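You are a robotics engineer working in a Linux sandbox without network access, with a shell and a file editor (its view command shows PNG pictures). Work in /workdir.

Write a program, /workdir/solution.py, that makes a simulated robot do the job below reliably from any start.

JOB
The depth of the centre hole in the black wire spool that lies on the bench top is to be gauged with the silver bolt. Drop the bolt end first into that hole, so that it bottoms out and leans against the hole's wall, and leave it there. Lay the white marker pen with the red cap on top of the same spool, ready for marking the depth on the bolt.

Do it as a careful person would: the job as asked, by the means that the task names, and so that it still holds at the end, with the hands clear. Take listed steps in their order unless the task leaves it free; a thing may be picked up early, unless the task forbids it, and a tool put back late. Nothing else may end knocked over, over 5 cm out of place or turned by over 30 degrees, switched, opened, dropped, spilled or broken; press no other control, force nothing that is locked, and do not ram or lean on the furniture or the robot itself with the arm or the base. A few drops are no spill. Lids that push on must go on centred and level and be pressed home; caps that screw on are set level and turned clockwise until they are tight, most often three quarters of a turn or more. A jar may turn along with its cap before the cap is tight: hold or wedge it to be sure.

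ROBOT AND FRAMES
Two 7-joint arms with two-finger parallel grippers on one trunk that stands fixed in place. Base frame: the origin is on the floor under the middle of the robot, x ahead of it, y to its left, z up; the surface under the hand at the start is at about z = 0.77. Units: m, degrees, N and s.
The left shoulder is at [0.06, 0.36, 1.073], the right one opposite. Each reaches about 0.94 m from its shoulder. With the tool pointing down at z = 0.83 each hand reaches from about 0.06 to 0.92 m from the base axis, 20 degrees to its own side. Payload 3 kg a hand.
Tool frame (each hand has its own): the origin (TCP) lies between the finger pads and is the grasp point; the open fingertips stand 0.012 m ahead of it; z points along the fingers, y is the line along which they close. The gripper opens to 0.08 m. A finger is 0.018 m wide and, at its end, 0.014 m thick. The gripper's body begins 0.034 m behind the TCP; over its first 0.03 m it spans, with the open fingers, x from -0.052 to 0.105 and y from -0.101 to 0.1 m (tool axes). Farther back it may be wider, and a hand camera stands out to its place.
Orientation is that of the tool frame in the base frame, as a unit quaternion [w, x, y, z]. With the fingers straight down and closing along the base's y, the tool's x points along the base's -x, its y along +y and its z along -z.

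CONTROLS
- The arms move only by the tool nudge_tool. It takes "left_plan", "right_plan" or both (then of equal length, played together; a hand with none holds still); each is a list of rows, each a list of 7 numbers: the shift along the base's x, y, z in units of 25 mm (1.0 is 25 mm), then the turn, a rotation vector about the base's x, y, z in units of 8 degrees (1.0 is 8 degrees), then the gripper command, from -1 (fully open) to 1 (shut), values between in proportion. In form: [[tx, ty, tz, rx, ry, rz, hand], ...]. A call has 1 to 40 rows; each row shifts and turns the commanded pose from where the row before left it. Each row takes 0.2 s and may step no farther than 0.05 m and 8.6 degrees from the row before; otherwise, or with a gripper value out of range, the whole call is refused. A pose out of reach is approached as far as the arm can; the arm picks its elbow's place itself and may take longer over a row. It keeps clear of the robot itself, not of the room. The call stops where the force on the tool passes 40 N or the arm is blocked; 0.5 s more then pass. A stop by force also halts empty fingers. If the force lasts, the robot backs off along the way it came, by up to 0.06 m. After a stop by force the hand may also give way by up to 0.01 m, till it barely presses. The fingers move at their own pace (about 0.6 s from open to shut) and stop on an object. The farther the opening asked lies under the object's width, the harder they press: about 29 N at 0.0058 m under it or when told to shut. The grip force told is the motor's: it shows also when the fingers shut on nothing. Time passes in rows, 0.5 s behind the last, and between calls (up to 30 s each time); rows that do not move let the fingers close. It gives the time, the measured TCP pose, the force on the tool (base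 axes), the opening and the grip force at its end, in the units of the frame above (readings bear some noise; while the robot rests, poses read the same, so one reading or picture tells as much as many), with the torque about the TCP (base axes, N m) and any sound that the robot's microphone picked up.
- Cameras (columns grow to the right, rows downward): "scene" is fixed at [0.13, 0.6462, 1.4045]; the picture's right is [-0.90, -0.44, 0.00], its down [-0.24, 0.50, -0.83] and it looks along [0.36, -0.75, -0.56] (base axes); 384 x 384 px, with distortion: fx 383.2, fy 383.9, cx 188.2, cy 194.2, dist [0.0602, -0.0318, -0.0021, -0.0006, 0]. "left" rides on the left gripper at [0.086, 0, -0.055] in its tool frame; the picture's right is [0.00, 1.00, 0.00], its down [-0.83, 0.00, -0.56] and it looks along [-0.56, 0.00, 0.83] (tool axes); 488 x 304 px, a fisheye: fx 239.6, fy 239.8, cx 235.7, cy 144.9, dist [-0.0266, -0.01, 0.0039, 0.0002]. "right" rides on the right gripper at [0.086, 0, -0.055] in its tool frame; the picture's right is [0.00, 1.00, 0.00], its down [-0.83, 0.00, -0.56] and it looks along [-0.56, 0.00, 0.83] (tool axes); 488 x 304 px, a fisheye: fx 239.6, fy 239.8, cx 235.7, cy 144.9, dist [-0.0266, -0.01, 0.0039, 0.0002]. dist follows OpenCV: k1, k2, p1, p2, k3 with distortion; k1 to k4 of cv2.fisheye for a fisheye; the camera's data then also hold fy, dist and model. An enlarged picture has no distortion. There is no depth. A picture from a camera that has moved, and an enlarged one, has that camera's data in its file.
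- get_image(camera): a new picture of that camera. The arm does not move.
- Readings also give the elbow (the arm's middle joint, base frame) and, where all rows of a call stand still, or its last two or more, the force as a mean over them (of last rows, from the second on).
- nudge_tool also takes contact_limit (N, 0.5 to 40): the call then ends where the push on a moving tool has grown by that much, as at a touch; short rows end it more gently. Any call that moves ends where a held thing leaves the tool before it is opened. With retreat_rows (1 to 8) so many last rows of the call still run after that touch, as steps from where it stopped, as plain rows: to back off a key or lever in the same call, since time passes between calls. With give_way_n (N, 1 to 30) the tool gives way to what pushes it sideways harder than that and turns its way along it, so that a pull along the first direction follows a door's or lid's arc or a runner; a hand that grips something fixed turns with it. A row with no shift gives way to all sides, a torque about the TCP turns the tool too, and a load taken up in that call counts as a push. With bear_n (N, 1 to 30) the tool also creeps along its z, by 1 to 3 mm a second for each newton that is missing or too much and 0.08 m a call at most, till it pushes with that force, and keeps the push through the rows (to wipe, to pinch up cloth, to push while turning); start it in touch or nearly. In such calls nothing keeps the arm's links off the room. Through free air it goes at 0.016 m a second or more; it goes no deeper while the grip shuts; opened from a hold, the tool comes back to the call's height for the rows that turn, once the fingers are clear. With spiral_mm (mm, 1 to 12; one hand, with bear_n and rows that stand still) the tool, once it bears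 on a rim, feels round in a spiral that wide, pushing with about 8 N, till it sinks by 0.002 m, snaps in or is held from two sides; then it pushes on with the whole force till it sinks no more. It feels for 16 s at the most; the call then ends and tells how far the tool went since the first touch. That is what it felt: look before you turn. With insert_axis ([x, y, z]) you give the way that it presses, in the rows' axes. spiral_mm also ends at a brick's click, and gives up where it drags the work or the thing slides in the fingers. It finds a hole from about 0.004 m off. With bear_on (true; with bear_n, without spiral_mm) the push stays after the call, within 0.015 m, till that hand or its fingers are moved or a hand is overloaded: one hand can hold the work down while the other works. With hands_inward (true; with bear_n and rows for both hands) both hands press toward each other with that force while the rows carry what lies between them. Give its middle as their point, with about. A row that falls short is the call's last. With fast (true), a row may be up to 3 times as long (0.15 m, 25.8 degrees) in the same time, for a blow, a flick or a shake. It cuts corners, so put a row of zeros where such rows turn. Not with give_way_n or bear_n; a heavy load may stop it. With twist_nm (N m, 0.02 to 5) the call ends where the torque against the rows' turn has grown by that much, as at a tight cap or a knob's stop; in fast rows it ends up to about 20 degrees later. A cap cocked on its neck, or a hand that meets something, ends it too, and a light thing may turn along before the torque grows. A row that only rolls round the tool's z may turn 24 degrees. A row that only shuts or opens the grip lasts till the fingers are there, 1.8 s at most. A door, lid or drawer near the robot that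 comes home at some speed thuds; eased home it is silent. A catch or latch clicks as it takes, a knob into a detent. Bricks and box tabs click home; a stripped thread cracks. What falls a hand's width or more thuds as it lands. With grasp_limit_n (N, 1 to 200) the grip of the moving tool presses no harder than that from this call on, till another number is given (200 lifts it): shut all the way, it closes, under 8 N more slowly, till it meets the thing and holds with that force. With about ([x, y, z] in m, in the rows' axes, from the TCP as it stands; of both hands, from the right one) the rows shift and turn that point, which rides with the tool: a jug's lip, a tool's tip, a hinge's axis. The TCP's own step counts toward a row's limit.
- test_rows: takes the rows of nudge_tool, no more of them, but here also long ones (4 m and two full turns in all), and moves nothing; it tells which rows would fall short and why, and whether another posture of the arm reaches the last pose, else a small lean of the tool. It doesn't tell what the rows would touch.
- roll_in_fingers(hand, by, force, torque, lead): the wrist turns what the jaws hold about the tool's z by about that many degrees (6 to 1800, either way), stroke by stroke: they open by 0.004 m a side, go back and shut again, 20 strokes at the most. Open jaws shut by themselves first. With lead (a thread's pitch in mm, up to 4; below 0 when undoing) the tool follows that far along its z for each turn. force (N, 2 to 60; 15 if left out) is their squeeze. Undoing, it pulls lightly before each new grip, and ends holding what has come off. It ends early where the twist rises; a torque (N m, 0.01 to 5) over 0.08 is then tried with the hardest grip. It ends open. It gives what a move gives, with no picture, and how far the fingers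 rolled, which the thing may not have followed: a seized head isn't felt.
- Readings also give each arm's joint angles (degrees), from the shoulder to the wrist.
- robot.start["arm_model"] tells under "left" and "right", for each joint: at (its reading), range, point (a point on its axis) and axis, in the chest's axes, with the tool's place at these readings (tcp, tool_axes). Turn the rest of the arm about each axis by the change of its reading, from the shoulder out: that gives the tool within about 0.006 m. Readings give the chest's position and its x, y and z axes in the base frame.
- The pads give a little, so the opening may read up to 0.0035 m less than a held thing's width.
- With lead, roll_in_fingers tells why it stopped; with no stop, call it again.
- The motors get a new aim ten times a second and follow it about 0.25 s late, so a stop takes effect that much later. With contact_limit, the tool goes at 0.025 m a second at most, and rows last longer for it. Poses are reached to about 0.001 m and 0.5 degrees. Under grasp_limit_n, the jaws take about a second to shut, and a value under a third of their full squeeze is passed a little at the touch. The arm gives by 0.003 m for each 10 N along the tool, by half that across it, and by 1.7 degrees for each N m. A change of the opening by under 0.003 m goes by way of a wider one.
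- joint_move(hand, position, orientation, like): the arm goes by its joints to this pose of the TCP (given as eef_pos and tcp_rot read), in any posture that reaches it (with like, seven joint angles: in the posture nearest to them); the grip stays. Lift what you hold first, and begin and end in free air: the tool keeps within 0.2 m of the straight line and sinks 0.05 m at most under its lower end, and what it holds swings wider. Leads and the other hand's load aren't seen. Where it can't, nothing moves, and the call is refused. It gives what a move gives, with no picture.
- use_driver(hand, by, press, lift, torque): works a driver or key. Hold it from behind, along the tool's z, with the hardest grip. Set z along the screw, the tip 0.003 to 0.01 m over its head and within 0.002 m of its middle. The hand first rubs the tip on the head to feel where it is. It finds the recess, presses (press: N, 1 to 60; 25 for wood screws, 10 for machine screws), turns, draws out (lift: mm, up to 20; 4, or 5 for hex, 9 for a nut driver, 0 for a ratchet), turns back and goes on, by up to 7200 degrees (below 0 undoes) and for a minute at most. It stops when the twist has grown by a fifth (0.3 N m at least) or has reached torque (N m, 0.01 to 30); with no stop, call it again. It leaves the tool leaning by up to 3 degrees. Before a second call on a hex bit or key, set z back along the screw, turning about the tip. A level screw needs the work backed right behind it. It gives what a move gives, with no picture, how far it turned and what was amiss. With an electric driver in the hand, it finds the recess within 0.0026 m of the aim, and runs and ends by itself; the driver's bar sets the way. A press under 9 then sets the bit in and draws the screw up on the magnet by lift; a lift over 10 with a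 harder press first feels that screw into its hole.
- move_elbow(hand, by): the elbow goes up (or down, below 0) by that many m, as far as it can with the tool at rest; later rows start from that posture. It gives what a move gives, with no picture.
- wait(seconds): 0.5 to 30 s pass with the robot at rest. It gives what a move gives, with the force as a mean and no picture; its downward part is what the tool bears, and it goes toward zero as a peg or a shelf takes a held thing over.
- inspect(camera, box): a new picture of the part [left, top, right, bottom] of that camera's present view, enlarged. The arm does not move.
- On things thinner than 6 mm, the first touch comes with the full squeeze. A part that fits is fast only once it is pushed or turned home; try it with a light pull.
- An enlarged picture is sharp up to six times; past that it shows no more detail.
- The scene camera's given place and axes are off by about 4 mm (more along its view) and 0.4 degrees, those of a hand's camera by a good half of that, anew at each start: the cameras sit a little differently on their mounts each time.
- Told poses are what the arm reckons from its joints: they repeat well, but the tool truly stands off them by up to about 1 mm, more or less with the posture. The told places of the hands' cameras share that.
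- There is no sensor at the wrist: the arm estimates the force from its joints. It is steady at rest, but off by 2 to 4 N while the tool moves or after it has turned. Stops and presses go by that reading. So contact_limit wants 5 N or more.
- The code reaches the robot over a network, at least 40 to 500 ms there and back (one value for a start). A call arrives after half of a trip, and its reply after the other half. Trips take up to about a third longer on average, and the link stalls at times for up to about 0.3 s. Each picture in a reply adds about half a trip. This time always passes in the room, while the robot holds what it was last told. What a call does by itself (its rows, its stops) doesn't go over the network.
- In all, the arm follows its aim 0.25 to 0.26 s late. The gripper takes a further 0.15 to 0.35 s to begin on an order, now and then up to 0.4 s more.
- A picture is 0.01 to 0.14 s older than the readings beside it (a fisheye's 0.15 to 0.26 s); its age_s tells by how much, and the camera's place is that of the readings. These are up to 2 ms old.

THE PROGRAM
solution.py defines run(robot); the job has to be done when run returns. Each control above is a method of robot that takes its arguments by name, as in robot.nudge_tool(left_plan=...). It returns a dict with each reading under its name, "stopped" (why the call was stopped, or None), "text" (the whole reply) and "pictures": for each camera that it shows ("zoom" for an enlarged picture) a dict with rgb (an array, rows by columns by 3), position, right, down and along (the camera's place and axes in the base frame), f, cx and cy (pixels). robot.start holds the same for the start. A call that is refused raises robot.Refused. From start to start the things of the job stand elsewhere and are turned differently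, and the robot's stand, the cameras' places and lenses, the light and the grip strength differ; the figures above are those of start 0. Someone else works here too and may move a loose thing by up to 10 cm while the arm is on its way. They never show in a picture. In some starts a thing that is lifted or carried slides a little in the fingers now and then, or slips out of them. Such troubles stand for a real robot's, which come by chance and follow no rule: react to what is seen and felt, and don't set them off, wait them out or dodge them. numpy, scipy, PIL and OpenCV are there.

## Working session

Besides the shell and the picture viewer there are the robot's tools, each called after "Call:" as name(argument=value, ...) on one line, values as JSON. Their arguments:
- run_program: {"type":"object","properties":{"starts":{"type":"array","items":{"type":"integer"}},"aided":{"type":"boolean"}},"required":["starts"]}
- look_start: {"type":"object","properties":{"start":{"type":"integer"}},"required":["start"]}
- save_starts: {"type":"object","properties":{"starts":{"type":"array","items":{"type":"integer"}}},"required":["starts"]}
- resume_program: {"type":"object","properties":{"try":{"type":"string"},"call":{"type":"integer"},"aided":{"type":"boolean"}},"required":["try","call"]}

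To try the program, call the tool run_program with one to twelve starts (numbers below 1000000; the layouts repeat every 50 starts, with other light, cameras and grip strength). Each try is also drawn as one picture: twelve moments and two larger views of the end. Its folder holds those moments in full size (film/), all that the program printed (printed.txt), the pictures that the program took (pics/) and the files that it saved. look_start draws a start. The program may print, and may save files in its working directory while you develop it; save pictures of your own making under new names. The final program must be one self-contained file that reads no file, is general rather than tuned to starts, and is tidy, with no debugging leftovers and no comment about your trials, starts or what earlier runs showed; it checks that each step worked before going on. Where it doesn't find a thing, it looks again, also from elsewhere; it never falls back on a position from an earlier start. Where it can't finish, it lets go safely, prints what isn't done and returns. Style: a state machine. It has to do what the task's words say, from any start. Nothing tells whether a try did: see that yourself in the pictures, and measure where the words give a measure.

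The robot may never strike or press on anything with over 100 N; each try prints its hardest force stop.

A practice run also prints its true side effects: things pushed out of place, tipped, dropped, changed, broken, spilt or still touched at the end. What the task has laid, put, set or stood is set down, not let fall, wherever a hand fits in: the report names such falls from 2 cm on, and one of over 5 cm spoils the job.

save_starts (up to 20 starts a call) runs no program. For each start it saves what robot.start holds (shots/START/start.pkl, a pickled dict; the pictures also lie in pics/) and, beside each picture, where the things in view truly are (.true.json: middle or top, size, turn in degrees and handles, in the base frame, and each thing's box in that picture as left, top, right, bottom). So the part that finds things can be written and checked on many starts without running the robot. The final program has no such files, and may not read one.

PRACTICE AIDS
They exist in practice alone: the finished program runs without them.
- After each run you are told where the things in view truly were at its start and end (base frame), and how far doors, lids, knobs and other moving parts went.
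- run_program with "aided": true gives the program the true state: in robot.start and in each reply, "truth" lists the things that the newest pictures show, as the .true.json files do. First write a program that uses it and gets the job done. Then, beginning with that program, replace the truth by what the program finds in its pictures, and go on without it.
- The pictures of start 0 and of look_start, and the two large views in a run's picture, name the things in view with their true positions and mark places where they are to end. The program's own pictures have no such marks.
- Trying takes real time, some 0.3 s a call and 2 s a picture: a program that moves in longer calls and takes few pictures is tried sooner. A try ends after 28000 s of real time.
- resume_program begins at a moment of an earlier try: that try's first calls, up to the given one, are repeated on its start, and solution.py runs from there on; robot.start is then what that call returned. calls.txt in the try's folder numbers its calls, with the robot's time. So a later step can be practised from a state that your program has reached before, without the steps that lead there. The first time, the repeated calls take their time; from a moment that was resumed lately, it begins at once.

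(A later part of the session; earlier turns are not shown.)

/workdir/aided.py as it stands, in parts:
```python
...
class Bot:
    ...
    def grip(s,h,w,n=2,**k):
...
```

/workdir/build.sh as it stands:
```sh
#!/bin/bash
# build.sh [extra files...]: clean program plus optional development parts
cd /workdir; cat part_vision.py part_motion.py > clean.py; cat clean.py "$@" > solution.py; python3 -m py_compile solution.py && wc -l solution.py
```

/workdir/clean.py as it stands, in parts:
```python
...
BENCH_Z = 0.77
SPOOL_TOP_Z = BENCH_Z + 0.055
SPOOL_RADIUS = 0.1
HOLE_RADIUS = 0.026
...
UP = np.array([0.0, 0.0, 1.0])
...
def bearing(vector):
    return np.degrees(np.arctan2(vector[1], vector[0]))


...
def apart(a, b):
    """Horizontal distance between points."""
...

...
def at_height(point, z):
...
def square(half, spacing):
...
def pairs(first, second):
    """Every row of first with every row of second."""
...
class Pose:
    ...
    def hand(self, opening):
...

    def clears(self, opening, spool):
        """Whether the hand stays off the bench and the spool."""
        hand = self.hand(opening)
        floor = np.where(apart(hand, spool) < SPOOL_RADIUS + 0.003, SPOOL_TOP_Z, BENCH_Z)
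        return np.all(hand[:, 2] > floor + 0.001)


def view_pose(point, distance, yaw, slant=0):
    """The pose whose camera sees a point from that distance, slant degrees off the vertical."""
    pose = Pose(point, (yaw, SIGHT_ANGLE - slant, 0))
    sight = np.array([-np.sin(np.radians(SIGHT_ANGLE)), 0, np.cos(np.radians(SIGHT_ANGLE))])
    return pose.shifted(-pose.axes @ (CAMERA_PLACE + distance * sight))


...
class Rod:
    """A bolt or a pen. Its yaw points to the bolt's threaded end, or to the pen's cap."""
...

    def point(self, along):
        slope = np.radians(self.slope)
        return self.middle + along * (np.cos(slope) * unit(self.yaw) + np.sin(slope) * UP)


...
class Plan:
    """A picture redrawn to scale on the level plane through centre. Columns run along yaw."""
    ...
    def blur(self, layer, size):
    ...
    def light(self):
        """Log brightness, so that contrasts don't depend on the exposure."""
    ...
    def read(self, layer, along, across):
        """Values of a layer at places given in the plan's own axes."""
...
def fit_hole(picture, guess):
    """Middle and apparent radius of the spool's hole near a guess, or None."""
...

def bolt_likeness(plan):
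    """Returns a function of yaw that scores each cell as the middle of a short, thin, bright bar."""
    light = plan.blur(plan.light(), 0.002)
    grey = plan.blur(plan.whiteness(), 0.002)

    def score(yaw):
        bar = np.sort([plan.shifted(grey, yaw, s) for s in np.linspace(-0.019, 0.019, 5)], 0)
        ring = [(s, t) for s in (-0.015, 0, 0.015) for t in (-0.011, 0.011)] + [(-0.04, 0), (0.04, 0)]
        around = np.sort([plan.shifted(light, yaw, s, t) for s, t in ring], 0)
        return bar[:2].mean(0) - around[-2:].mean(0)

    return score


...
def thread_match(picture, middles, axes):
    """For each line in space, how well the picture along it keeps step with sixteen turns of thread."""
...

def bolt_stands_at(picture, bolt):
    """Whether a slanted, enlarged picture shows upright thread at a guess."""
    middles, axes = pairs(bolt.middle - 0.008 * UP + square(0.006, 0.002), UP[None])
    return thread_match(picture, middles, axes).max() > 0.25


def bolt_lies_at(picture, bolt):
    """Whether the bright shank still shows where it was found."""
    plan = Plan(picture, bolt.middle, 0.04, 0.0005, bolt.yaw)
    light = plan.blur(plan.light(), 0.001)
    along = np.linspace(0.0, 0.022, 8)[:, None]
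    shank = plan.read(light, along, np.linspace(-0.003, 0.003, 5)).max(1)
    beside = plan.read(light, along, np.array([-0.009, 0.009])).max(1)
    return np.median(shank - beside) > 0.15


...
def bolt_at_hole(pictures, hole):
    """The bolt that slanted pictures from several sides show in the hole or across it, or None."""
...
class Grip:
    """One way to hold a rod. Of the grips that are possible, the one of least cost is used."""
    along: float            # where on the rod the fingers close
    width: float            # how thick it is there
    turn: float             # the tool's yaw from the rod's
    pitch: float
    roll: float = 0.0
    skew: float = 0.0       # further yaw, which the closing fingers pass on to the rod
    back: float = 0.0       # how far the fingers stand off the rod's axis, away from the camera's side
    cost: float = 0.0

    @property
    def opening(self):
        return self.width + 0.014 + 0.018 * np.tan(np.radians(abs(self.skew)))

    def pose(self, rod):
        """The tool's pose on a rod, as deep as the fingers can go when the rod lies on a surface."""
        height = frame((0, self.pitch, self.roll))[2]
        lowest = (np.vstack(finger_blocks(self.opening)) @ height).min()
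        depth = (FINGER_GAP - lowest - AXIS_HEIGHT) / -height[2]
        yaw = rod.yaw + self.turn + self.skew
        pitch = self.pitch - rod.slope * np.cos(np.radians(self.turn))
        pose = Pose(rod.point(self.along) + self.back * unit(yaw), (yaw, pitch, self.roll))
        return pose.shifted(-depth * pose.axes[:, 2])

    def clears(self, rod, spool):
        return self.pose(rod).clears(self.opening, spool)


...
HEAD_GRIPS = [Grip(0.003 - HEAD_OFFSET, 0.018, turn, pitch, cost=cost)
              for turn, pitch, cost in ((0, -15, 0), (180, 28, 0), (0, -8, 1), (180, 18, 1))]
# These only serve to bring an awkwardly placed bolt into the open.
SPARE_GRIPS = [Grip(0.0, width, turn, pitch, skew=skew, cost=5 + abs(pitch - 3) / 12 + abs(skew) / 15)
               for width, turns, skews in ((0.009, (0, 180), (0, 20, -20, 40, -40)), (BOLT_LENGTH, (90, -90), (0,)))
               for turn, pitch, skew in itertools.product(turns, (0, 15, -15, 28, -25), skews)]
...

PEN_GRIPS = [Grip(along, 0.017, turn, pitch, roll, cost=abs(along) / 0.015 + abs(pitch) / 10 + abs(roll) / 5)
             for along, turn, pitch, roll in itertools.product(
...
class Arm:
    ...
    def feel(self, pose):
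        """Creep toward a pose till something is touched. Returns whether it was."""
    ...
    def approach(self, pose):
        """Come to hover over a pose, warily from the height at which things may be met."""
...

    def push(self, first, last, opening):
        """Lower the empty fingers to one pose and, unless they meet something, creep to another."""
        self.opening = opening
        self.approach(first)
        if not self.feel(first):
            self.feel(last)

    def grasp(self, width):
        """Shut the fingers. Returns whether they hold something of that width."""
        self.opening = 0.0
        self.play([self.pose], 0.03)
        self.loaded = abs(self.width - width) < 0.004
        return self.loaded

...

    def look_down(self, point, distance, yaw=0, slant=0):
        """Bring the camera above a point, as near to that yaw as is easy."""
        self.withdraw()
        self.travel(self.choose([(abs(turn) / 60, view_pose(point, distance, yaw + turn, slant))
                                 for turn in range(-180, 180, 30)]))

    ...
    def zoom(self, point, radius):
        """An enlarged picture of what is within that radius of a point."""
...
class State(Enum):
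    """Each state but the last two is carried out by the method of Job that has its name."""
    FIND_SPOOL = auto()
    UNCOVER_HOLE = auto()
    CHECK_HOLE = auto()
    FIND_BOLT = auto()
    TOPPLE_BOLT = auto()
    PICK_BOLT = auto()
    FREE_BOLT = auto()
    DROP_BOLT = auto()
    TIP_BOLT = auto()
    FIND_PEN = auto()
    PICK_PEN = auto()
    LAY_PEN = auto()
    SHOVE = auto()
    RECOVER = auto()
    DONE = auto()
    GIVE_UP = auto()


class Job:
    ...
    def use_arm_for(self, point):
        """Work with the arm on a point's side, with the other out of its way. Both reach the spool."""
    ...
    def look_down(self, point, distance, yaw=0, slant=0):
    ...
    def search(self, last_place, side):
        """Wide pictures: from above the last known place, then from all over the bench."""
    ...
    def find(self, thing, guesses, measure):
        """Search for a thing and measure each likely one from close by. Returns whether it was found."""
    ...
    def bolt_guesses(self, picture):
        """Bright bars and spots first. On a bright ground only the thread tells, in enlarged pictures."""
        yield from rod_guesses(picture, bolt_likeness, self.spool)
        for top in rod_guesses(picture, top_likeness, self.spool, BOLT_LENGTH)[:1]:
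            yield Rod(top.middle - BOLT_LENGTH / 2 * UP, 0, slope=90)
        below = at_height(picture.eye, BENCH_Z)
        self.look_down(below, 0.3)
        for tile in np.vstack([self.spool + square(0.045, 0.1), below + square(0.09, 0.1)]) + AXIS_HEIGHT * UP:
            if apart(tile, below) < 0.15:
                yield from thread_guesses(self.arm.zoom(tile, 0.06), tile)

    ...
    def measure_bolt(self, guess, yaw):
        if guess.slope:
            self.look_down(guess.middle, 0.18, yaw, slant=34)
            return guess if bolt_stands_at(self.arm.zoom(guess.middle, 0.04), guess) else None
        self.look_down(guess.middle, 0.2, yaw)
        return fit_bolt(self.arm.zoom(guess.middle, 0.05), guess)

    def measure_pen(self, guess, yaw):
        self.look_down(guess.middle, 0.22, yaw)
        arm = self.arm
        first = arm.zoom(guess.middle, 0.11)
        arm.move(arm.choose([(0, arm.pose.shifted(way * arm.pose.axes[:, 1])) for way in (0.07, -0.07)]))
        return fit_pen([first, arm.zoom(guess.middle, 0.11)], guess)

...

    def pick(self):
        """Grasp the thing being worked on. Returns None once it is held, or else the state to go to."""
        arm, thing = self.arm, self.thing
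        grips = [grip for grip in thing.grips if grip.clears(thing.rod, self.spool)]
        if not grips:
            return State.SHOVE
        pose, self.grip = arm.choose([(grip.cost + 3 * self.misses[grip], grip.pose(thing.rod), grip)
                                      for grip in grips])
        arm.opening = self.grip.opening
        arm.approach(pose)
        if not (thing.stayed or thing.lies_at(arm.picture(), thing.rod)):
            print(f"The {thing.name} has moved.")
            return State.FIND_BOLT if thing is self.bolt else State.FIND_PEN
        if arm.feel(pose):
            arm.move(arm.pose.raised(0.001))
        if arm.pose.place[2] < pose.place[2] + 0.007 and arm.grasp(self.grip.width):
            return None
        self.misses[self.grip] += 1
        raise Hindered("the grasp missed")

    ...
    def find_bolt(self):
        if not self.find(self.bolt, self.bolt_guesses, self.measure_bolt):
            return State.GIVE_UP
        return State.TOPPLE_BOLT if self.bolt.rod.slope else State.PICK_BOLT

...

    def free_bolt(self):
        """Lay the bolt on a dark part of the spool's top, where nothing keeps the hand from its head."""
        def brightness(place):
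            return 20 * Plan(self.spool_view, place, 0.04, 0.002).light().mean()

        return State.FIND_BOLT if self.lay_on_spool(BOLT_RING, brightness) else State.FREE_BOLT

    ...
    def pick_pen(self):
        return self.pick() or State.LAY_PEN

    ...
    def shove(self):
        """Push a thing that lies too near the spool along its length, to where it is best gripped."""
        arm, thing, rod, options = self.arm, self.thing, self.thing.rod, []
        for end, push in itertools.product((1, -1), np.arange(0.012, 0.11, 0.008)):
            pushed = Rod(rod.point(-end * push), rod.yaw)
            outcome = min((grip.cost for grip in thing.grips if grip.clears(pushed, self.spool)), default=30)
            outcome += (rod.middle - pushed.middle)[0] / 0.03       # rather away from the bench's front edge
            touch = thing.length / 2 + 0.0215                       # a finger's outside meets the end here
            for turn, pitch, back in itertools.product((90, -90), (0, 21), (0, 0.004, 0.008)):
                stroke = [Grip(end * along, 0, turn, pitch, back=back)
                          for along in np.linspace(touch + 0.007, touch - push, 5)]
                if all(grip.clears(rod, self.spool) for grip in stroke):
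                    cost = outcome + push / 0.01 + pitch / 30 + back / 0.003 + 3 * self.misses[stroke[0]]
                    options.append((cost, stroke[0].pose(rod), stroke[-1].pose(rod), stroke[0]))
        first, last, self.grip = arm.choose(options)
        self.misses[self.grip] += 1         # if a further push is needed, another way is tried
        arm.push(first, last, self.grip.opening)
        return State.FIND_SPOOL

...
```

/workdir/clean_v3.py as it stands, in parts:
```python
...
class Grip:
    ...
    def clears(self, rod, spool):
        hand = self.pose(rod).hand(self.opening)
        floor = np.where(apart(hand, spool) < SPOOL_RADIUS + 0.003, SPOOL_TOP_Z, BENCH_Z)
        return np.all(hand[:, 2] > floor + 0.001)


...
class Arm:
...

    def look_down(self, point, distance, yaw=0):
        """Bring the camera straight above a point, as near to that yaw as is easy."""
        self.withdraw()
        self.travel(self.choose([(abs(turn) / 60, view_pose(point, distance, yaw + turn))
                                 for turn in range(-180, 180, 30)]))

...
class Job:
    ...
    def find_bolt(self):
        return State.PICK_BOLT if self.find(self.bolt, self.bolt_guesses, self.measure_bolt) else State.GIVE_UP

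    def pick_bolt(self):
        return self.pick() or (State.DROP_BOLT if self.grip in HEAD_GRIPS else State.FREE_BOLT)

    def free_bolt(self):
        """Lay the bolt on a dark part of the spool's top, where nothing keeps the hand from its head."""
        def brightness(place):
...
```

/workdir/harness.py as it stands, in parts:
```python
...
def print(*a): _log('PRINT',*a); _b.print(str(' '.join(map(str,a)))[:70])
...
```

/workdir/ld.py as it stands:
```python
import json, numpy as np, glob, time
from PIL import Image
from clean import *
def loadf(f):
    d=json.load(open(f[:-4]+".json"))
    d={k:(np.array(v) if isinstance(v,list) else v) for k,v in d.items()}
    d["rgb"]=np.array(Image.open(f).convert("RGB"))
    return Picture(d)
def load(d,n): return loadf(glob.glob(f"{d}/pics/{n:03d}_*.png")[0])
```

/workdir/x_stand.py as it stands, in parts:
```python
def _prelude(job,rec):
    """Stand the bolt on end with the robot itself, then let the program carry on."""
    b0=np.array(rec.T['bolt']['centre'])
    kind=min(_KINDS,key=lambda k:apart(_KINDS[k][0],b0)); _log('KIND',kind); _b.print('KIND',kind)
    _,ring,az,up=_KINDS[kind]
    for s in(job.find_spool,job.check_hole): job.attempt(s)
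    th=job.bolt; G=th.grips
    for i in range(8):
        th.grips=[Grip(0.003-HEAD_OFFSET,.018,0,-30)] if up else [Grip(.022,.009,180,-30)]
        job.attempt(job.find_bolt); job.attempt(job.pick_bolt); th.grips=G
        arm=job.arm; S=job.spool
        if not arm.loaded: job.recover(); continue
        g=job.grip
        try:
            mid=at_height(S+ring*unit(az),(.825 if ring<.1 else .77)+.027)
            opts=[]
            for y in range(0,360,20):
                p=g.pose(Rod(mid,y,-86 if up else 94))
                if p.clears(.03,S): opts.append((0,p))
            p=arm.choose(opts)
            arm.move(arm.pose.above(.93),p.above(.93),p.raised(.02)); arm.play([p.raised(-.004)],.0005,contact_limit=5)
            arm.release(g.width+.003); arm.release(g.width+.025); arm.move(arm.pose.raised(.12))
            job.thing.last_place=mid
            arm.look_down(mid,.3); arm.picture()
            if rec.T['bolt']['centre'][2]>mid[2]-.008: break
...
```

```bash
cd /workdir && python3 lg.py 028 | cut -c1-520; f() { sed -E 's/ F \[[^]]*\] \[[^]]*\]//; s/mark.*//' | cut -c1-150; }; for s in 2 7 8 14; do echo == $s; grep -A6 "STATE topple" runs/028_start$s/log.txt | f | sed -n '4,6p'; done; echo == 9; grep -A6 "STATE topple" runs/028_start9/log.txt | f| sed -n '4,6p'; grep -B4 -A6 "STATE drop_bolt" runs/028_start9/log.txt | f; echo == 47; grep -A8 "STATE topple" runs/028_start47/log.txt | f
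```

```text
start2: L@0.19 HNone bolt(0.8,-0.7,0.0,1.0) G[0.022,0.009,180,-30,0.0,0.0,0.0] s PLACED L@0.21 HNone bolt(-0.4,1.0,0.5,62.0) topple_bolt L@0.22 HNone bolt(0.1,1.7,3.0,3.0) G[-0.022,0.018,180,28,0.0,0.0,0.0] drop_bolt L19@0.55 H15.0/rc10.0/z0.798 pen(2.6,0.4,0.0,-0.5) G[0,0.017,0,0,0,0.0,0.0] lay_pen L19@0.53 H15.0/rc10.0/z0.798 pen(2.6,0.7,0.0,-0.1) <Done: the bolt leans in the hole and the pen> 
start7: L@0.19 HNone bolt(0.9,0.8,0.0,1.0) G[-0.022,0.018,0,-30,0.0,0.0,0.0] s PLACED L@0.19 HNone bolt(-0.6,-0.3,-0.5,62.0) topple_bolt L@0.22 HNone bolt(-1.7,2.1,0.0,1.0) G[-0.022,0.018,0,-15,0.0,0.0,0.0] drop_bolt L22@0.54 H13.1/rc5.4/z0.799 pen(0.5,-0.1,0.0,-0.6) G[0,0.017,0,0,0,0.0,0.0] lay_pen L21@0.60 H6.9/rc5.4/z0.799 pen(-0.5,-0.2,0.0,-0.6) <Done: the bolt leans in the hole and the pen> 
start8: L@0.21 HNone bolt(-0.9,-0.3,0.0,1.0) G[-0.022,0.018,0,-30,0.0,0.0,0.0] s PLACED L@0.21 HNone bolt(-1.6,-2.4,-0.5,74.0) topple_bolt L@0.20 HNone bolt(0.5,0.6,0.0,1.0) G[-0.022,0.018,180,28,0.0,0.0,0.0] drop_bolt L19@0.51 H10.7/rc7.2/z0.799 pen(2.3,1.5,0.0,0.1) G[0,0.017,180,0,0,0.0,0.0] lay_pen L19@0.47 H9.1/rc7.2/z0.799 pen(2.3,1.5,0.0,-0.2) <Done: the bolt leans in the hole and the pen> 
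start9: L@0.20 HNone bolt(-0.4,-0.8,0.0,1.0) G[0.022,0.009,180,-30,0.0,0.0,0.0] s bolt(-0.5,0.4,0.0,1.0) G[0.022,0.009,180,-30,0.0,0.0,0.0] s bolt(-0.9,-1.4,1.0,-4.0) G[0.022,0.009,180,-30,0.0,0.0,0.0] s bolt(0.1,1.0,3.0,3.0) G[0.022,0.009,180,-30,0.0,0.0,0.0] s PLACED L@0.20 HNone bolt(-4.9,-0.8,0.5,-72.0) topple_bolt L@0.20 HNone bolt(-0.7,-1.1,1.0,-4.0) G[-0.022,0.018,0,-15,0.0,0.0,0.0] s <drop_bolt: the held thing slipped out> drop_bolt recover L@0.20 HNone <The bolt is nowhere to be seen.> bolt(1678.3,-775.2,7
start14: L@0.19 HNone bolt(-0.1,-0.4,0.0,0.0) G[-0.022,0.018,0,-30,0.0,0.0,0.0] s PLACED t t L@0.22 HNone [h120.9,s0] bolt(-2.7,-1.4,-0.5,-45.0) topple_bolt t t L@0.21 HNone [h117.7,s-8] bolt(-0.3,-1.5,1.0,-2.0) G[0.0,0.057,90,-15,0.0,0,0.0] free_bolt bolt(-0.6,-0.7,1.0,-3.0) G[-0.022,0.018,180,28,0.0,0.0,0.0] drop_bolt t t L19@0.42 H17.2/rc9.4/z0.799 pen(1.1,0.8,0.0,-0.2) G[0,0.017,0,0,0,0.0,0.0] lay_pen L15@0.47 H14.0/rc9.4/z0.799 pen(1.7,1.1,0.0,-0.6) <Done: the bolt leans in the hole and the pen> 
start47: L@0.19 HNone bolt(-1.3,1.0,0.0,1.0) G[0.022,0.009,180,-30,0.0,0.0,0.0] s PLACED L29@0.39 H16.5/rc39.0/z0.853 pen(0.7,1.1,0.0,-0.7) G[0,0.017,0,0,5,0.0,0.0] lay_pen L@0.19 H16.4/rc39.0/z0.853 L@0.20 HNone bolt(-1.6,-1.9,0.5,84.0) topple_bolt L0@0.42 HNone <The bolt is nowhere to be seen.> bolt(-31.4,32.7,55.5,-79.0) recover <Not done: the bolt is not seen to lean in th> <Not done: the pen is not seen to lie on the> 
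== 2
  mv 154.2 r 33 feel [0.4708, 0.1023, 0.8773] w 0.0  | bolt[0.502, 0.102, 0.853]y-62.0t94 
  mv 162.8 r 40 feel [0.5107, 0.1031, 0.8767] w 0.0  | bolt[0.537, 0.087, 0.831]y-27.0t120 
  mv 164.2 r 4 feel [0.5132, 0.1028, 0.8771] w 0.0  | bolt[0.537, 0.087, 0.831]y-27.0t120 
== 7
  mv 186.3 r 32 feel [0.4436, 0.143, 0.8784] w 0.0  | bolt[0.452, 0.111, 0.854]y-62.0t86 
  mv 195.3 r 40 feel [0.4516, 0.1025, 0.8784] w 0.0  | bolt[0.435, 0.081, 0.834]y66.0t0 
  mv 197.2 r 5 feel [0.4522, 0.0997, 0.8784] w 0.0  | bolt[0.435, 0.081, 0.834]y66.0t0 
== 8
  mv 153.1 l 33 feel [0.5097, 0.3085, 0.8231] w 0.0  | bolt[0.529, 0.279, 0.799]y-74.0t86 
  mv 161.7 l 40 feel [0.5297, 0.2762, 0.8226] w 0.0  | bolt[0.557, 0.255, 0.779]y139.0t0 
  mv 163.5 l 6 feel [0.5314, 0.2735, 0.8228] w 0.0  | bolt[0.557, 0.255, 0.779]y139.0t0 
== 14
  mv 161.7 l 32 feel [0.4488, 0.0626, 0.8231] w 0.0  | bolt[0.481, 0.074, 0.799]y45.0t86 
  mv 170.3 l 40 feel [0.4888, 0.0742, 0.823] w 0.0  | bolt[0.516, 0.061, 0.778]y168.0t60 
  mv 171.9 l 5 feel [0.4918, 0.075, 0.8231] w 0.0  | bolt[0.516, 0.061, 0.778]y168.0t60 
== 9
  mv 221.9 l 33 feel [0.3821, 0.3131, 0.8228] w 0.0  | bolt[0.405, 0.295, 0.798]y72.0t94 
  mv 230.5 l 40 feel [0.4096, 0.2846, 0.8229] w 0.0  | bolt[0.423, 0.26, 0.778]y-59.0t60 
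  mv 231.8 l 4 feel [0.4111, 0.2839, 0.8228] w 0.0  | bolt[0.423, 0.26, 0.778]y-59.0t60 
  pic 34 left
  mv 279.7 l 33 feel [0.4105, 0.2807, 0.7852] w 0.0323  | bolt[0.423, 0.26, 0.778]y-59.0t60 
  mv 281.3 l 3  [0.4104, 0.2806, 0.7852] w 0.0182  | bolt[0.423, 0.26, 0.778]y-58.0t60 
=> pick_bolt DROP_BOLT Grip(along=-0.022000000000000002, width=0.018, turn=0, pitch=-15, roll=0.0, skew=0.0, back=0.0, cost=0)
STATE drop_bolt
  mv 283.5 l 25  [0.4227, 0.2441, 0.8813] w 0.0 stopped in row 8 (left hand): the held thing left the tool; the commanded pose is now the  | bolt[0.86
PRINT drop_bolt: the held thing slipped out
=> drop_bolt RECOVER 
STATE recover
  mv 285.1 l 3  [0.4223, 0.2446, 0.8813] w 0.0319  | bolt[1.791, 1.502, 0.009]y-113.0t0 
=> recover FIND_SPOOL 
== 47
STATE topple_bolt
  mv 239.9 r 23  [0.3449, 0.0263, 0.9085] w 0.0  | bolt[0.369, 0.002, 0.853]y-84.0t94 
  mv 241.2 r 3 feel [0.3438, 0.0257, 0.9084] w 0.0  | bolt[0.369, 0.002, 0.853]y-84.0t94 
  mv 248.4 r 32 feel [0.3442, 0.0263, 0.8784] w 0.0  | bolt[0.369, 0.002, 0.853]y-84.0t94 
  mv 257.1 r 40 feel [0.372, -0.0021, 0.8786] w 0.0  | bolt[0.406, 0.027, 0.799]y52.0t92 
  mv 258.8 r 5 feel [0.3739, -0.0036, 0.8789] w 0.0  | bolt[0.405, 0.028, 0.798]y79.0t94 
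=> topple_bolt FIND_SPOOL 
STATE find_spool
  mv 265.0 r 23  [0.4579, 0.0171, 1.0234] w 0.0796  | bolt[0.405, 0.028, 0.798]y79.0t94 
```

```bash
cd /workdir && grep -m1 "held thing left" runs/028_start9/log.txt | cut -c1-330; cat fin.py | head -30; cat > t22.py <<'E'
import re,glob,numpy as np
# how far did slipped things go (aided logs)
for f in sorted(glob.glob('runs/*/log.txt')):
    L=[l for l in open(f) if l.startswith('  mv')]
    for i,l in enumerate(L):
        if 'held thing left' in l and i+1<len(L):
            try:
                tcp=np.array(eval(re.search(r'(\[[^]]*\]) w',l).group(1))); w=re.search(r' w ([\d.]+)',L[i-1]).group(1)
                b0=re.search(r'bolt(\[[^]]*\])y([-\d.]+)t(\d+)',L[i-1]); b=re.search(r'bolt(\[[^]]*\])y([-\d.]+)t(\d+)',L[i+1])
                B=np.array(eval(b.group(1)))
                print(f[5:-8],re.search(r'row \d+',l).group(0),'w',w,'z',tcp[2],'t0',b0.group(3),'dist',int(np.linalg.norm((B-tcp)[:2])*1e3),'bz',B[2])
            except Exception as e: pass
E
python3 t22.py
```

```text
  mv 59.4 l 31  [0.4535, 0.2758, 0.9296] w 0.0 F [-2.9, -1.6, 0.5] [-42, 10, 70, 138, -46, 77, -27] stopped in row 24 (left hand): the held thing left the tool; the commanded pose is now the | bolt[0.503, 0.323, 0.779]y77.0t0 mark[0.521, -0.206, 0.779]y126.0t0 weld[0.45, 0.045, 0.797]y-2.0t0
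from t18 import *
ims=[]
for d in sorted(glob.glob(f'runs/{sys.argv[1]}_*')):
    F=sorted(glob.glob(d+'/pics/*zoom.png')); P=[pic(f) for f in F[-12:]]
    sl=[p for p in P if p.eye[2]<.965][-3:]
    S=at_height(np.mean([p.eye for p in sl],0),.825); S=np.mean([fit_hole(p,S)[0] for p in sl],0)
    b=bolt_at_hole(sl,S)
    p=max(sl,key=lambda p:-(p.eye-S)@unit(b.yaw)) if b else sl[0]
    g=lambda p:(255*(p.data['rgb']/255)**.6).astype(np.uint8)
    ims+=[(g(p),d[14:]+(f' lean {90+b.slope:.0f}' if b else ' none')),(P[-2].data['rgb'],'')]
sheet(ims,'o.png',6,230)
009_start21 row 7 w 0.0182 z 0.908 t0 59 dist 16 bz 0.834
009_start29 row 9 w 0.0563 z 0.8753 t0 0 dist 102 bz 0.779
009_start29 row 11 w 0.0563 z 0.8753 t0 1 dist 104 bz 0.779
009_start29 row 7 w 0.0563 z 0.8756 t0 0 dist 40 bz 0.777
009_start31 row 8 w 0.0181 z 0.9091 t0 1 dist 20 bz 0.776
009_start31 row 11 w 0.0181 z 0.908 t0 120 dist 7 bz 0.778
009_start31 row 8 w 0.0084 z 0.8747 t0 60 dist 26 bz 0.776
009_start49 row 8 w 0.016 z 0.8742 t0 42 dist 120 bz 0.795
010_start11 row 10 w 0.0183 z 0.8839 t0 0 dist 71 bz 0.776
010_start11 row 11 w 0.0183 z 0.9135 t0 120 dist 97 bz 0.776
010_start11 row 12 w 0.0183 z 0.9197 t0 120 dist 70 bz 0.776
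011_start9 row 8 w 0.0182 z 0.8842 t0 0 dist 118 bz 0.778
012_start18 row 8 w 0.0184 z 0.8867 t0 1 dist 37 bz 0.777
015_start40 row 7 w 0.0564 z 0.8755 t0 0 dist 34 bz 0.779
015_start40 row 32 w 0.0185 z 0.9052 t0 0 dist 31 bz 0.834
015_start41 row 7 w 0.0186 z 0.8845 t0 0 dist 57 bz 0.777
015_start41 row 7 w 0.0186 z 0.8864 t0 60 dist 61 bz 0.775
015_start41 row 9 w 0.0186 z 0.8928 t0 172 dist 47 bz 0.776
019_start10 row 8 w 0.0562 z 0.8736 t0 0 dist 57 bz 0.776
019_start10 row 8 w 0.0183 z 0.8852 t0 119 dist 6 bz 0.833
019_start19 row 15 w 0.0087 z 0.814 t0 0 dist 79 bz 0.775
019_start22 row 13 w 0.0084 z 0.8747 t0 0 dist 71 bz 0.779
019_start22 row 7 w 0.056 z 0.8747 t0 0 dist 18 bz 0.778
019_start22 row 27 w 0.0182 z 0.9031 t0 60 dist 40 bz 0.792
019_start6017 row 13 w 0.0183 z 0.8906 t0 0 dist 66 bz 0.777
019_start6017 row 9 w 0.0185 z 0.881 t0 60 dist 52 bz 0.776
019_start6017 row 8 w 0.0185 z 0.8805 t0 119 dist 47 bz 0.776
028_start9 row 24 w 0.0084 z 0.9296 t0 1 dist 68 bz 0.779
028_start9 row 8 w 0.0084 z 0.9316 t0 1 dist 28 bz 0.778
028_start9 row 16 w 0.0084 z 0.9316 t0 60 dist 117 bz 0.776
028_start9 row 8 w 0.0182 z 0.8813 t0 60 dist 1858 bz 0.009
```

```bash
cd /workdir && ls runs | cut -d_ -f1 | uniq -c | tr '\n' ' '; cat > t23.py <<'E'
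from ld import *
import pickle,sys
from multiprocessing import Pool
def one(d):
    out=[]
    F=sorted(glob.glob(d+'/pics/*.png')); J=[json.load(open(f[:-4]+'.json')) for f in F]
    for i in range(len(F)-3):
        if all('zoom' in f for f in F[i:i+4]) and abs(J[i]['position'][2]-1.045)<.006 and all(abs(j['position'][2]-.9577)<.006 for j in J[i+1:i+4]):
            top,*sl=[loadf(f) for f in F[i:i+4]]
            S=at_height(np.mean([p.eye for p in sl],0),.825); H=[fit_hole(p,S) for p in sl]; ht=fit_hole(top,S)
            if ht is None or any(h is None for h in H): continue
            S=np.mean([h[0] for h in H],0); b=bolt_at_hole(sl,S)
            pl=Plan(top,ht[0],.03,.0004); r=apart(pl.points,ht[0]); l=pl.blur(pl.light(),.0004)
            l=np.where(r<HOLE_RADIUS,l-np.percentile(l[r<HOLE_RADIUS],40),0)
            v=[cv2.erode(l.astype(np.float32),cv2.getStructuringElement(cv2.MORPH_ELLIPSE,(k,k))).max() for k in (9,15,25)]
            out.append((d[5:],F[i][-12:-9],None if b is None else round(90+b.slope),np.round(v,2),pl.rgb.astype(np.uint8)))
    return out
if __name__=='__main__':
    D=[d for d in sorted(glob.glob('runs/0*')) if int(d[5:8])>=12]
    with Pool(4) as p: R=sum(p.map(one,D),[])
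    pickle.dump(R,open('t23.pk','wb')); print(len(R))
E
nproc; timeout 570 python3 t23.py; python3 - <<'E'
import pickle,numpy as np
from PIL import Image,ImageDraw
R=pickle.load(open('t23.pk','rb'))
P=[r for r in R if r[2] is not None and r[2]<60]; N=[r for r in R if r[2] is None]
print(len(P),len(N))
for n,A in(('pos',P),('neg',N)): print(n,np.percentile([r[3] for r in A],[0,1,5,50,95,99,100],axis=0).T.round(2))
sel=sorted(P,key=lambda r:r[3][2])[:16]+sorted(N,key=lambda r:-r[3][2])[:16]
im=Image.new('RGB',(8*160,4*175))
for i,r in enumerate(sel):
    im.paste(Image.fromarray((255*(r[4]/255)**.6).astype(np.uint8)),(i%8*160,i//8*175+22)); ImageDraw.Draw(im).text((i%8*160,i//8*175),f"{r[0]} {r[1]}\n{r[2]} {r[3]}",fill=(255,255,0))
im.save('o.png')
E
```

```text
      1 004       1 005       2 006      12 007       2 008      12 009       7 010       6 011       6 012       1 013      12 014       6 015      12 016      12 017      12 018       8 019       1 020       1 021      12 022      12 023      12 024       7 025       7 026       1 027       6 028 2
482
252 228
pos [[0.97 1.32 1.52 1.99 2.54 2.69 2.77]
 [0.69 0.97 1.47 1.98 2.53 2.68 2.75]
 [0.43 0.6  1.44 1.95 2.49 2.65 2.71]]
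neg [[0.62 0.64 0.69 0.86 1.06 1.89 2.21]
 [0.6  0.62 0.66 0.82 1.01 1.89 2.2 ]
 [0.57 0.6  0.62 0.79 0.97 1.89 2.18]]
```

View /workdir/o.png

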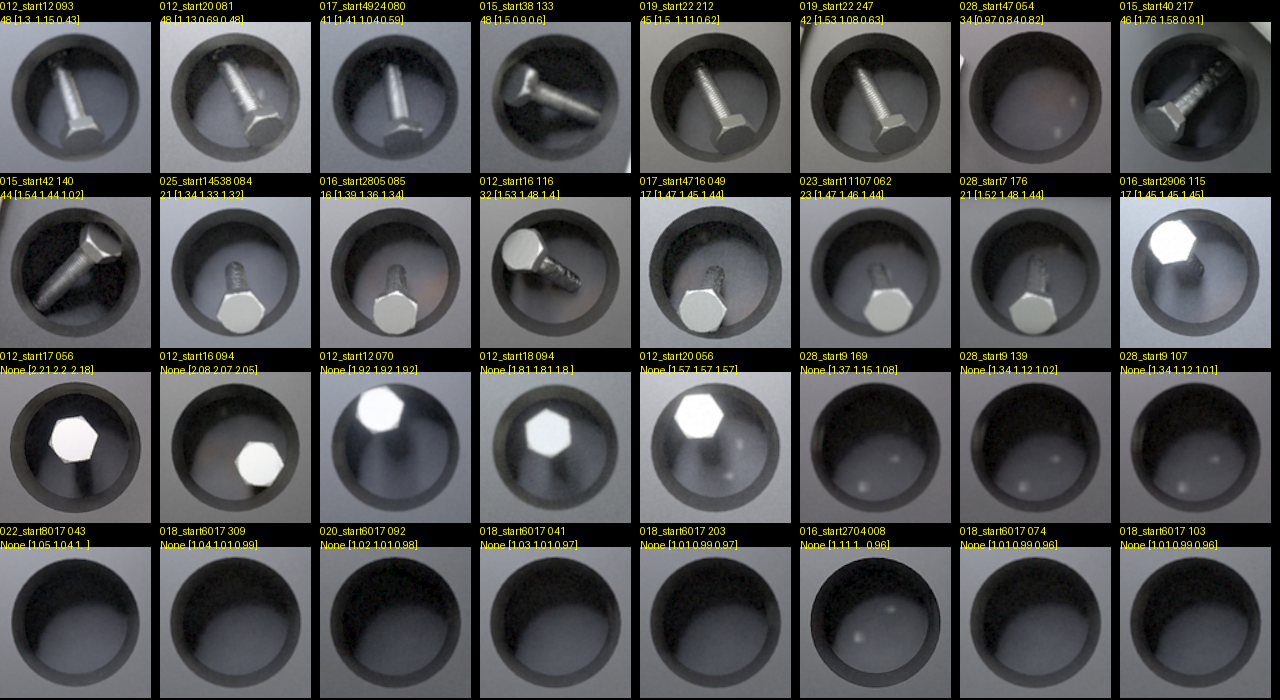

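```bash
cd /workdir && python3 - <<'E'
import pickle,numpy as np,cv2
R=pickle.load(open('t23.pk','rb'))
s=np.arange(-75,76)*.0004; r=np.hypot(*np.meshgrid(s,s))
def full(x): return (x[2] is not None and not (x[0]=='028_start47' and x[1]=='054')) or (x[2] is None and x[3][2]>1.4)
R=[x for x in R if x[2] is None or x[2]<60]
for name,fn in (('grad',lambda l:np.hypot(*np.gradient(cv2.GaussianBlur(l,(0,0),1.5)))),('dog',lambda l:abs(cv2.GaussianBlur(l,(0,0),2)-cv2.GaussianBlur(l,(0,0),5)))):
  for rad in (.016,.018):
    for q in (75,85,92):
        v=np.array([np.percentile(fn(np.log(x[4].astype(np.float32).mean(-1)+10))[r<rad],q) for x in R]); m=np.array([full(x) for x in R])
        print(name,rad,q,np.sort(v[m])[[0,1,2,12,120]].round(3),np.sort(v[~m])[[100,-12,-3,-2,-1]].round(3),[round(float(a),3) for a,x in zip(v,R) if x[:2]==('028_start47','054')])
E
```

```text
grad 0.016 75 [0.028 0.032 0.035 0.044 0.061] [0.033 0.044 0.046 0.047 0.049] [0.034]
grad 0.016 85 [0.055 0.055 0.056 0.062 0.089] [0.056 0.066 0.07  0.071 0.071] [0.055]
grad 0.016 92 [0.086 0.087 0.087 0.094 0.134] [0.091 0.105 0.114 0.116 0.119] [0.084]
grad 0.018 75 [0.025 0.03  0.037 0.043 0.058] [0.034 0.044 0.046 0.046 0.048] [0.036]
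grad 0.018 85 [0.05  0.055 0.055 0.062 0.087] [0.055 0.066 0.067 0.068 0.068] [0.057]
grad 0.018 92 [0.084 0.085 0.086 0.092 0.131] [0.091 0.105 0.112 0.115 0.118] [0.086]
dog 0.016 75 [0.044 0.053 0.053 0.062 0.1  ] [0.051 0.062 0.066 0.067 0.067] [0.05]
dog 0.016 85 [0.066 0.069 0.073 0.091 0.148] [0.076 0.092 0.1   0.105 0.106] [0.071]
dog 0.016 92 [0.097 0.1   0.1   0.122 0.214] [0.094 0.114 0.12  0.126 0.129] [0.086]
dog 0.018 75 [0.051 0.054 0.056 0.064 0.097] [0.054 0.063 0.066 0.066 0.067] [0.05]
dog 0.018 85 [0.07  0.076 0.079 0.09  0.144] [0.077 0.093 0.1   0.102 0.102] [0.071]
dog 0.018 92 [0.1   0.105 0.105 0.122 0.21 ] [0.095 0.115 0.121 0.126 0.127] [0.088]
```

```bash
cd /workdir && python3 - <<'E'
import pickle,numpy as np,cv2
from scipy import ndimage
R=pickle.load(open('t23.pk','rb'))
s=np.arange(-75,76)*.0004; r=np.hypot(*np.meshgrid(s,s))
def full(x): return (x[2] is not None and not (x[0]=='028_start47' and x[1]=='054')) or (x[2] is None and x[3][2]>1.4)
R=[x for x in R if x[2] is None or x[2]<60]; m=np.array([full(x) for x in R])
def rep(name,v): 
    v=np.array(v); print(name,np.sort(v[m])[[0,1,2,12,120]].round(3),np.sort(v[~m])[[100,-12,-3,-2,-1]].round(3),[round(float(a),3) for a,x in zip(v,R) if x[:2]==('028_start47','054')])
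L=[cv2.GaussianBlur(np.log(x[4].astype(np.float32).mean(-1)+10),(0,0),1.25) for x in R]
for q in (96,98,99):
    rep(f'vs top {q}',[np.percentile(l[r<.024],q)-np.median(l[(r>.028)]) for l in L])
    rep(f'vs p70 {q}',[np.percentile(l[r<.024],q)-np.percentile(l[r<.024],75) for l in L])
for k in (35,45):
  for q in (90,95):
    rep(f'tophat {k} {q}',[np.percentile((l-ndimage.grey_opening(np.where(r<.02,l,9),k))[r<.02],q) for l in L])
E
```

```text
vs top 96 [-0.034  0.078  0.099  0.358  0.912] [-0.435 -0.294 -0.276 -0.272 -0.271] [-0.348]
vs p70 96 [0.543 0.675 0.686 0.814 1.467] [0.159 0.273 0.417 0.434 0.496] [0.128]
vs top 98 [0.242 0.251 0.265 0.394 0.917] [-0.415 -0.281 -0.262 -0.259 -0.252] [-0.327]
vs p70 98 [0.696 0.714 0.742 0.898 1.472] [0.179 0.292 0.446 0.461 0.528] [0.149]
vs top 99 [0.302 0.306 0.34  0.493 0.926] [-0.404 -0.259 -0.196 -0.195 -0.172] [-0.243]
vs p70 99 [0.751 0.778 0.779 0.998 1.473] [0.195 0.341 0.484 0.52  0.554] [0.233]
tophat 35 90 [0.147 0.211 0.217 0.282 0.511] [0.105 0.164 0.212 0.214 0.269] [0.091]
tophat 35 95 [0.219 0.286 0.291 0.42  0.75 ] [0.136 0.202 0.245 0.253 0.325] [0.133]
tophat 45 90 [0.337 0.354 0.361 0.46  0.761] [0.155 0.244 0.275 0.299 0.426] [0.138]
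tophat 45 95 [0.53  0.536 0.571 0.738 1.188] [0.205 0.297 0.331 0.333 0.493] [0.214]
```

```bash
cd /workdir && cat > subs.py <<'E'
def sub(path, pairs):
    s=open(path).read()
    for a,b,*n in pairs:
        assert s.count(a)==(n[0] if n else 1),(a,s.count(a))
        s=s.replace(a,b)
    open(path,'w').write(s)
def between(path,a,b):
    s=open(path).read(); i=s.index(a); return s[i:s.index(b,i)]
E
python3 - <<'E'
from subs import *
V,M='part_vision.py','part_motion.py'
sub(V,[
(between(V,'\n    def clears(self, opening, spool):','\n\ndef view_pose'),''),
(between(V,'def bolt_stands_at','def bolt_lies_at'),'''def fit_upright(pictures, guess):
    """The bolt that stands on end near a guess in slanted pictures from two sides, or None."""
    middles, axes = pairs(guess.middle + square(0.01, 0.001), UP[None])
    match = np.min([thread_match(picture, middles - 0.008 * UP, axes) for picture in pictures], 0)
    if match.max() < 0.22:
        return None
    return replace(guess, middle=middles[match > 0.7 * match.max()].mean(0))


'''),
('''def bolt_likeness(plan):
''','''def hole_is_empty(picture, hole):
    """Whether, from straight above, all that shows in the hole is darker than the spool's top."""
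    plan = Plan(picture, hole, 0.03, 0.0004)
    light, outside = plan.blur(plan.light(), 0.0005), apart(plan.points, hole) - HOLE_RADIUS
    return np.percentile(light[outside < -0.002], 98) < np.median(light[outside > 0.002]) - 0.1


def bolt_likeness(plan):
'''),
])
sub(M,[
('''        return self.pose(rod).clears(self.opening, spool)
''','''        hand = self.pose(rod).hand(self.opening)
        floor = np.where(apart(hand, spool) < SPOOL_RADIUS + 0.003, SPOOL_TOP_Z, BENCH_Z)
        return np.all(hand[:, 2] > floor + 0.001)
'''),
('''    cost: float = 0.0
''','''    slack: float = 0.014    # how much wider than the rod the fingers open
    cost: float = 0.0
'''),
('self.width + 0.014 + 0.018 * np.tan(np.radians(abs(self.skew)))','self.width + self.slack'),
('''SPARE_GRIPS = [Grip(0.0, width, turn, pitch, skew=skew, cost=5 + abs(pitch - 3) / 12 + abs(skew) / 15)
''','''SPARE_GRIPS = [Grip(0.0, width, turn, pitch, skew=skew, slack=0.014 + 0.018 * np.tan(np.radians(abs(skew))),
                    cost=5 + abs(pitch - 3) / 12 + abs(skew) / 15)
'''),
('''PEN_GRIPS = [Grip(''','''# These take it by the shank, from any side, where it has come to stand on end.
UPRIGHT_GRIPS = [Grip(-0.012, 0.009, 0, -30, skew=skew, back=back, slack=0.024, cost=back / 0.001)
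                 for skew, back in itertools.product(range(0, 360, 20), (0, 0.004))]

PEN_GRIPS = [Grip('''),
(between(M,'    def push(self','    def grasp('),''),
('''        arm.push(first, last, self.grip.opening)
''','''        arm.opening = self.grip.opening
        arm.approach(first)
        if not arm.feel(first):
            arm.feel(last)
'''),
('    TOPPLE_BOLT = auto()\n',''),
(between(M,'        if not self.find(self.bolt,','    def free_bolt'),'''        return State.PICK_BOLT if self.find(self.bolt, self.bolt_guesses, self.measure_bolt) else State.GIVE_UP

    def pick_bolt(self):
        grips = UPRIGHT_GRIPS if self.bolt.rod.upright else self.bolt.grips
        return self.pick(grips) or (State.DROP_BOLT if self.grip in HEAD_GRIPS else State.FREE_BOLT)

'''),
('self.pick() or State.LAY_PEN','self.pick(self.pen.grips) or State.LAY_PEN'),
('def pick(self):','def pick(self, grips):'),
('grips = [grip for grip in thing.grips if grip.clears(thing.rod','grips = [grip for grip in grips if grip.clears(thing.rod'),
('thing.stayed or thing.lies_at(','thing.stayed or thing.rod.upright or thing.lies_at('),
('0, slope=90)','0, slope=-90)'),
(between(M,'        if guess.slope:','        self.look_down(guess.middle, 0.2, yaw)'),'''        if guess.upright:
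            return self.measure_upright(guess)
'''),
('''    def measure_pen(self''','''    def measure_upright(self, guess):
        pictures = []
        for turn in (45, -45):      # both face the spool, so that it can't hide the bolt
            self.arm.look_down(guess.middle, 0.18, bearing(self.spool - guess.middle) + turn, slant=34)
            pictures.append(self.arm.zoom(guess.middle, 0.04))
        return fit_upright(pictures, guess)

    def measure_pen(self'''),
('''    def look_down(self, point, distance, yaw=0, slant=0):
        self.use_arm_for(point)
        self.arm.look_down(point, distance, yaw, slant)
''','''    def look_down(self, point, distance, yaw=0):
        self.use_arm_for(point)
        self.arm.look_down(point, distance, yaw)
'''),
])
sub(V,[('''    def point(self, along):
''','''    @property
    def upright(self):
        return self.slope == -90

    def point(self, along):
''')])
sub('x_stand.py',[('if p.clears(.03,S):','if g.clears(Rod(mid,y,-86 if up else 94),S):')])
E
./build.sh harness.py x_stand.py; diff clean_v3.py clean.py | grep -c '^[<>]'; wc -l clean.py
```

```text
1165 solution.py
104
1081 clean.py
```

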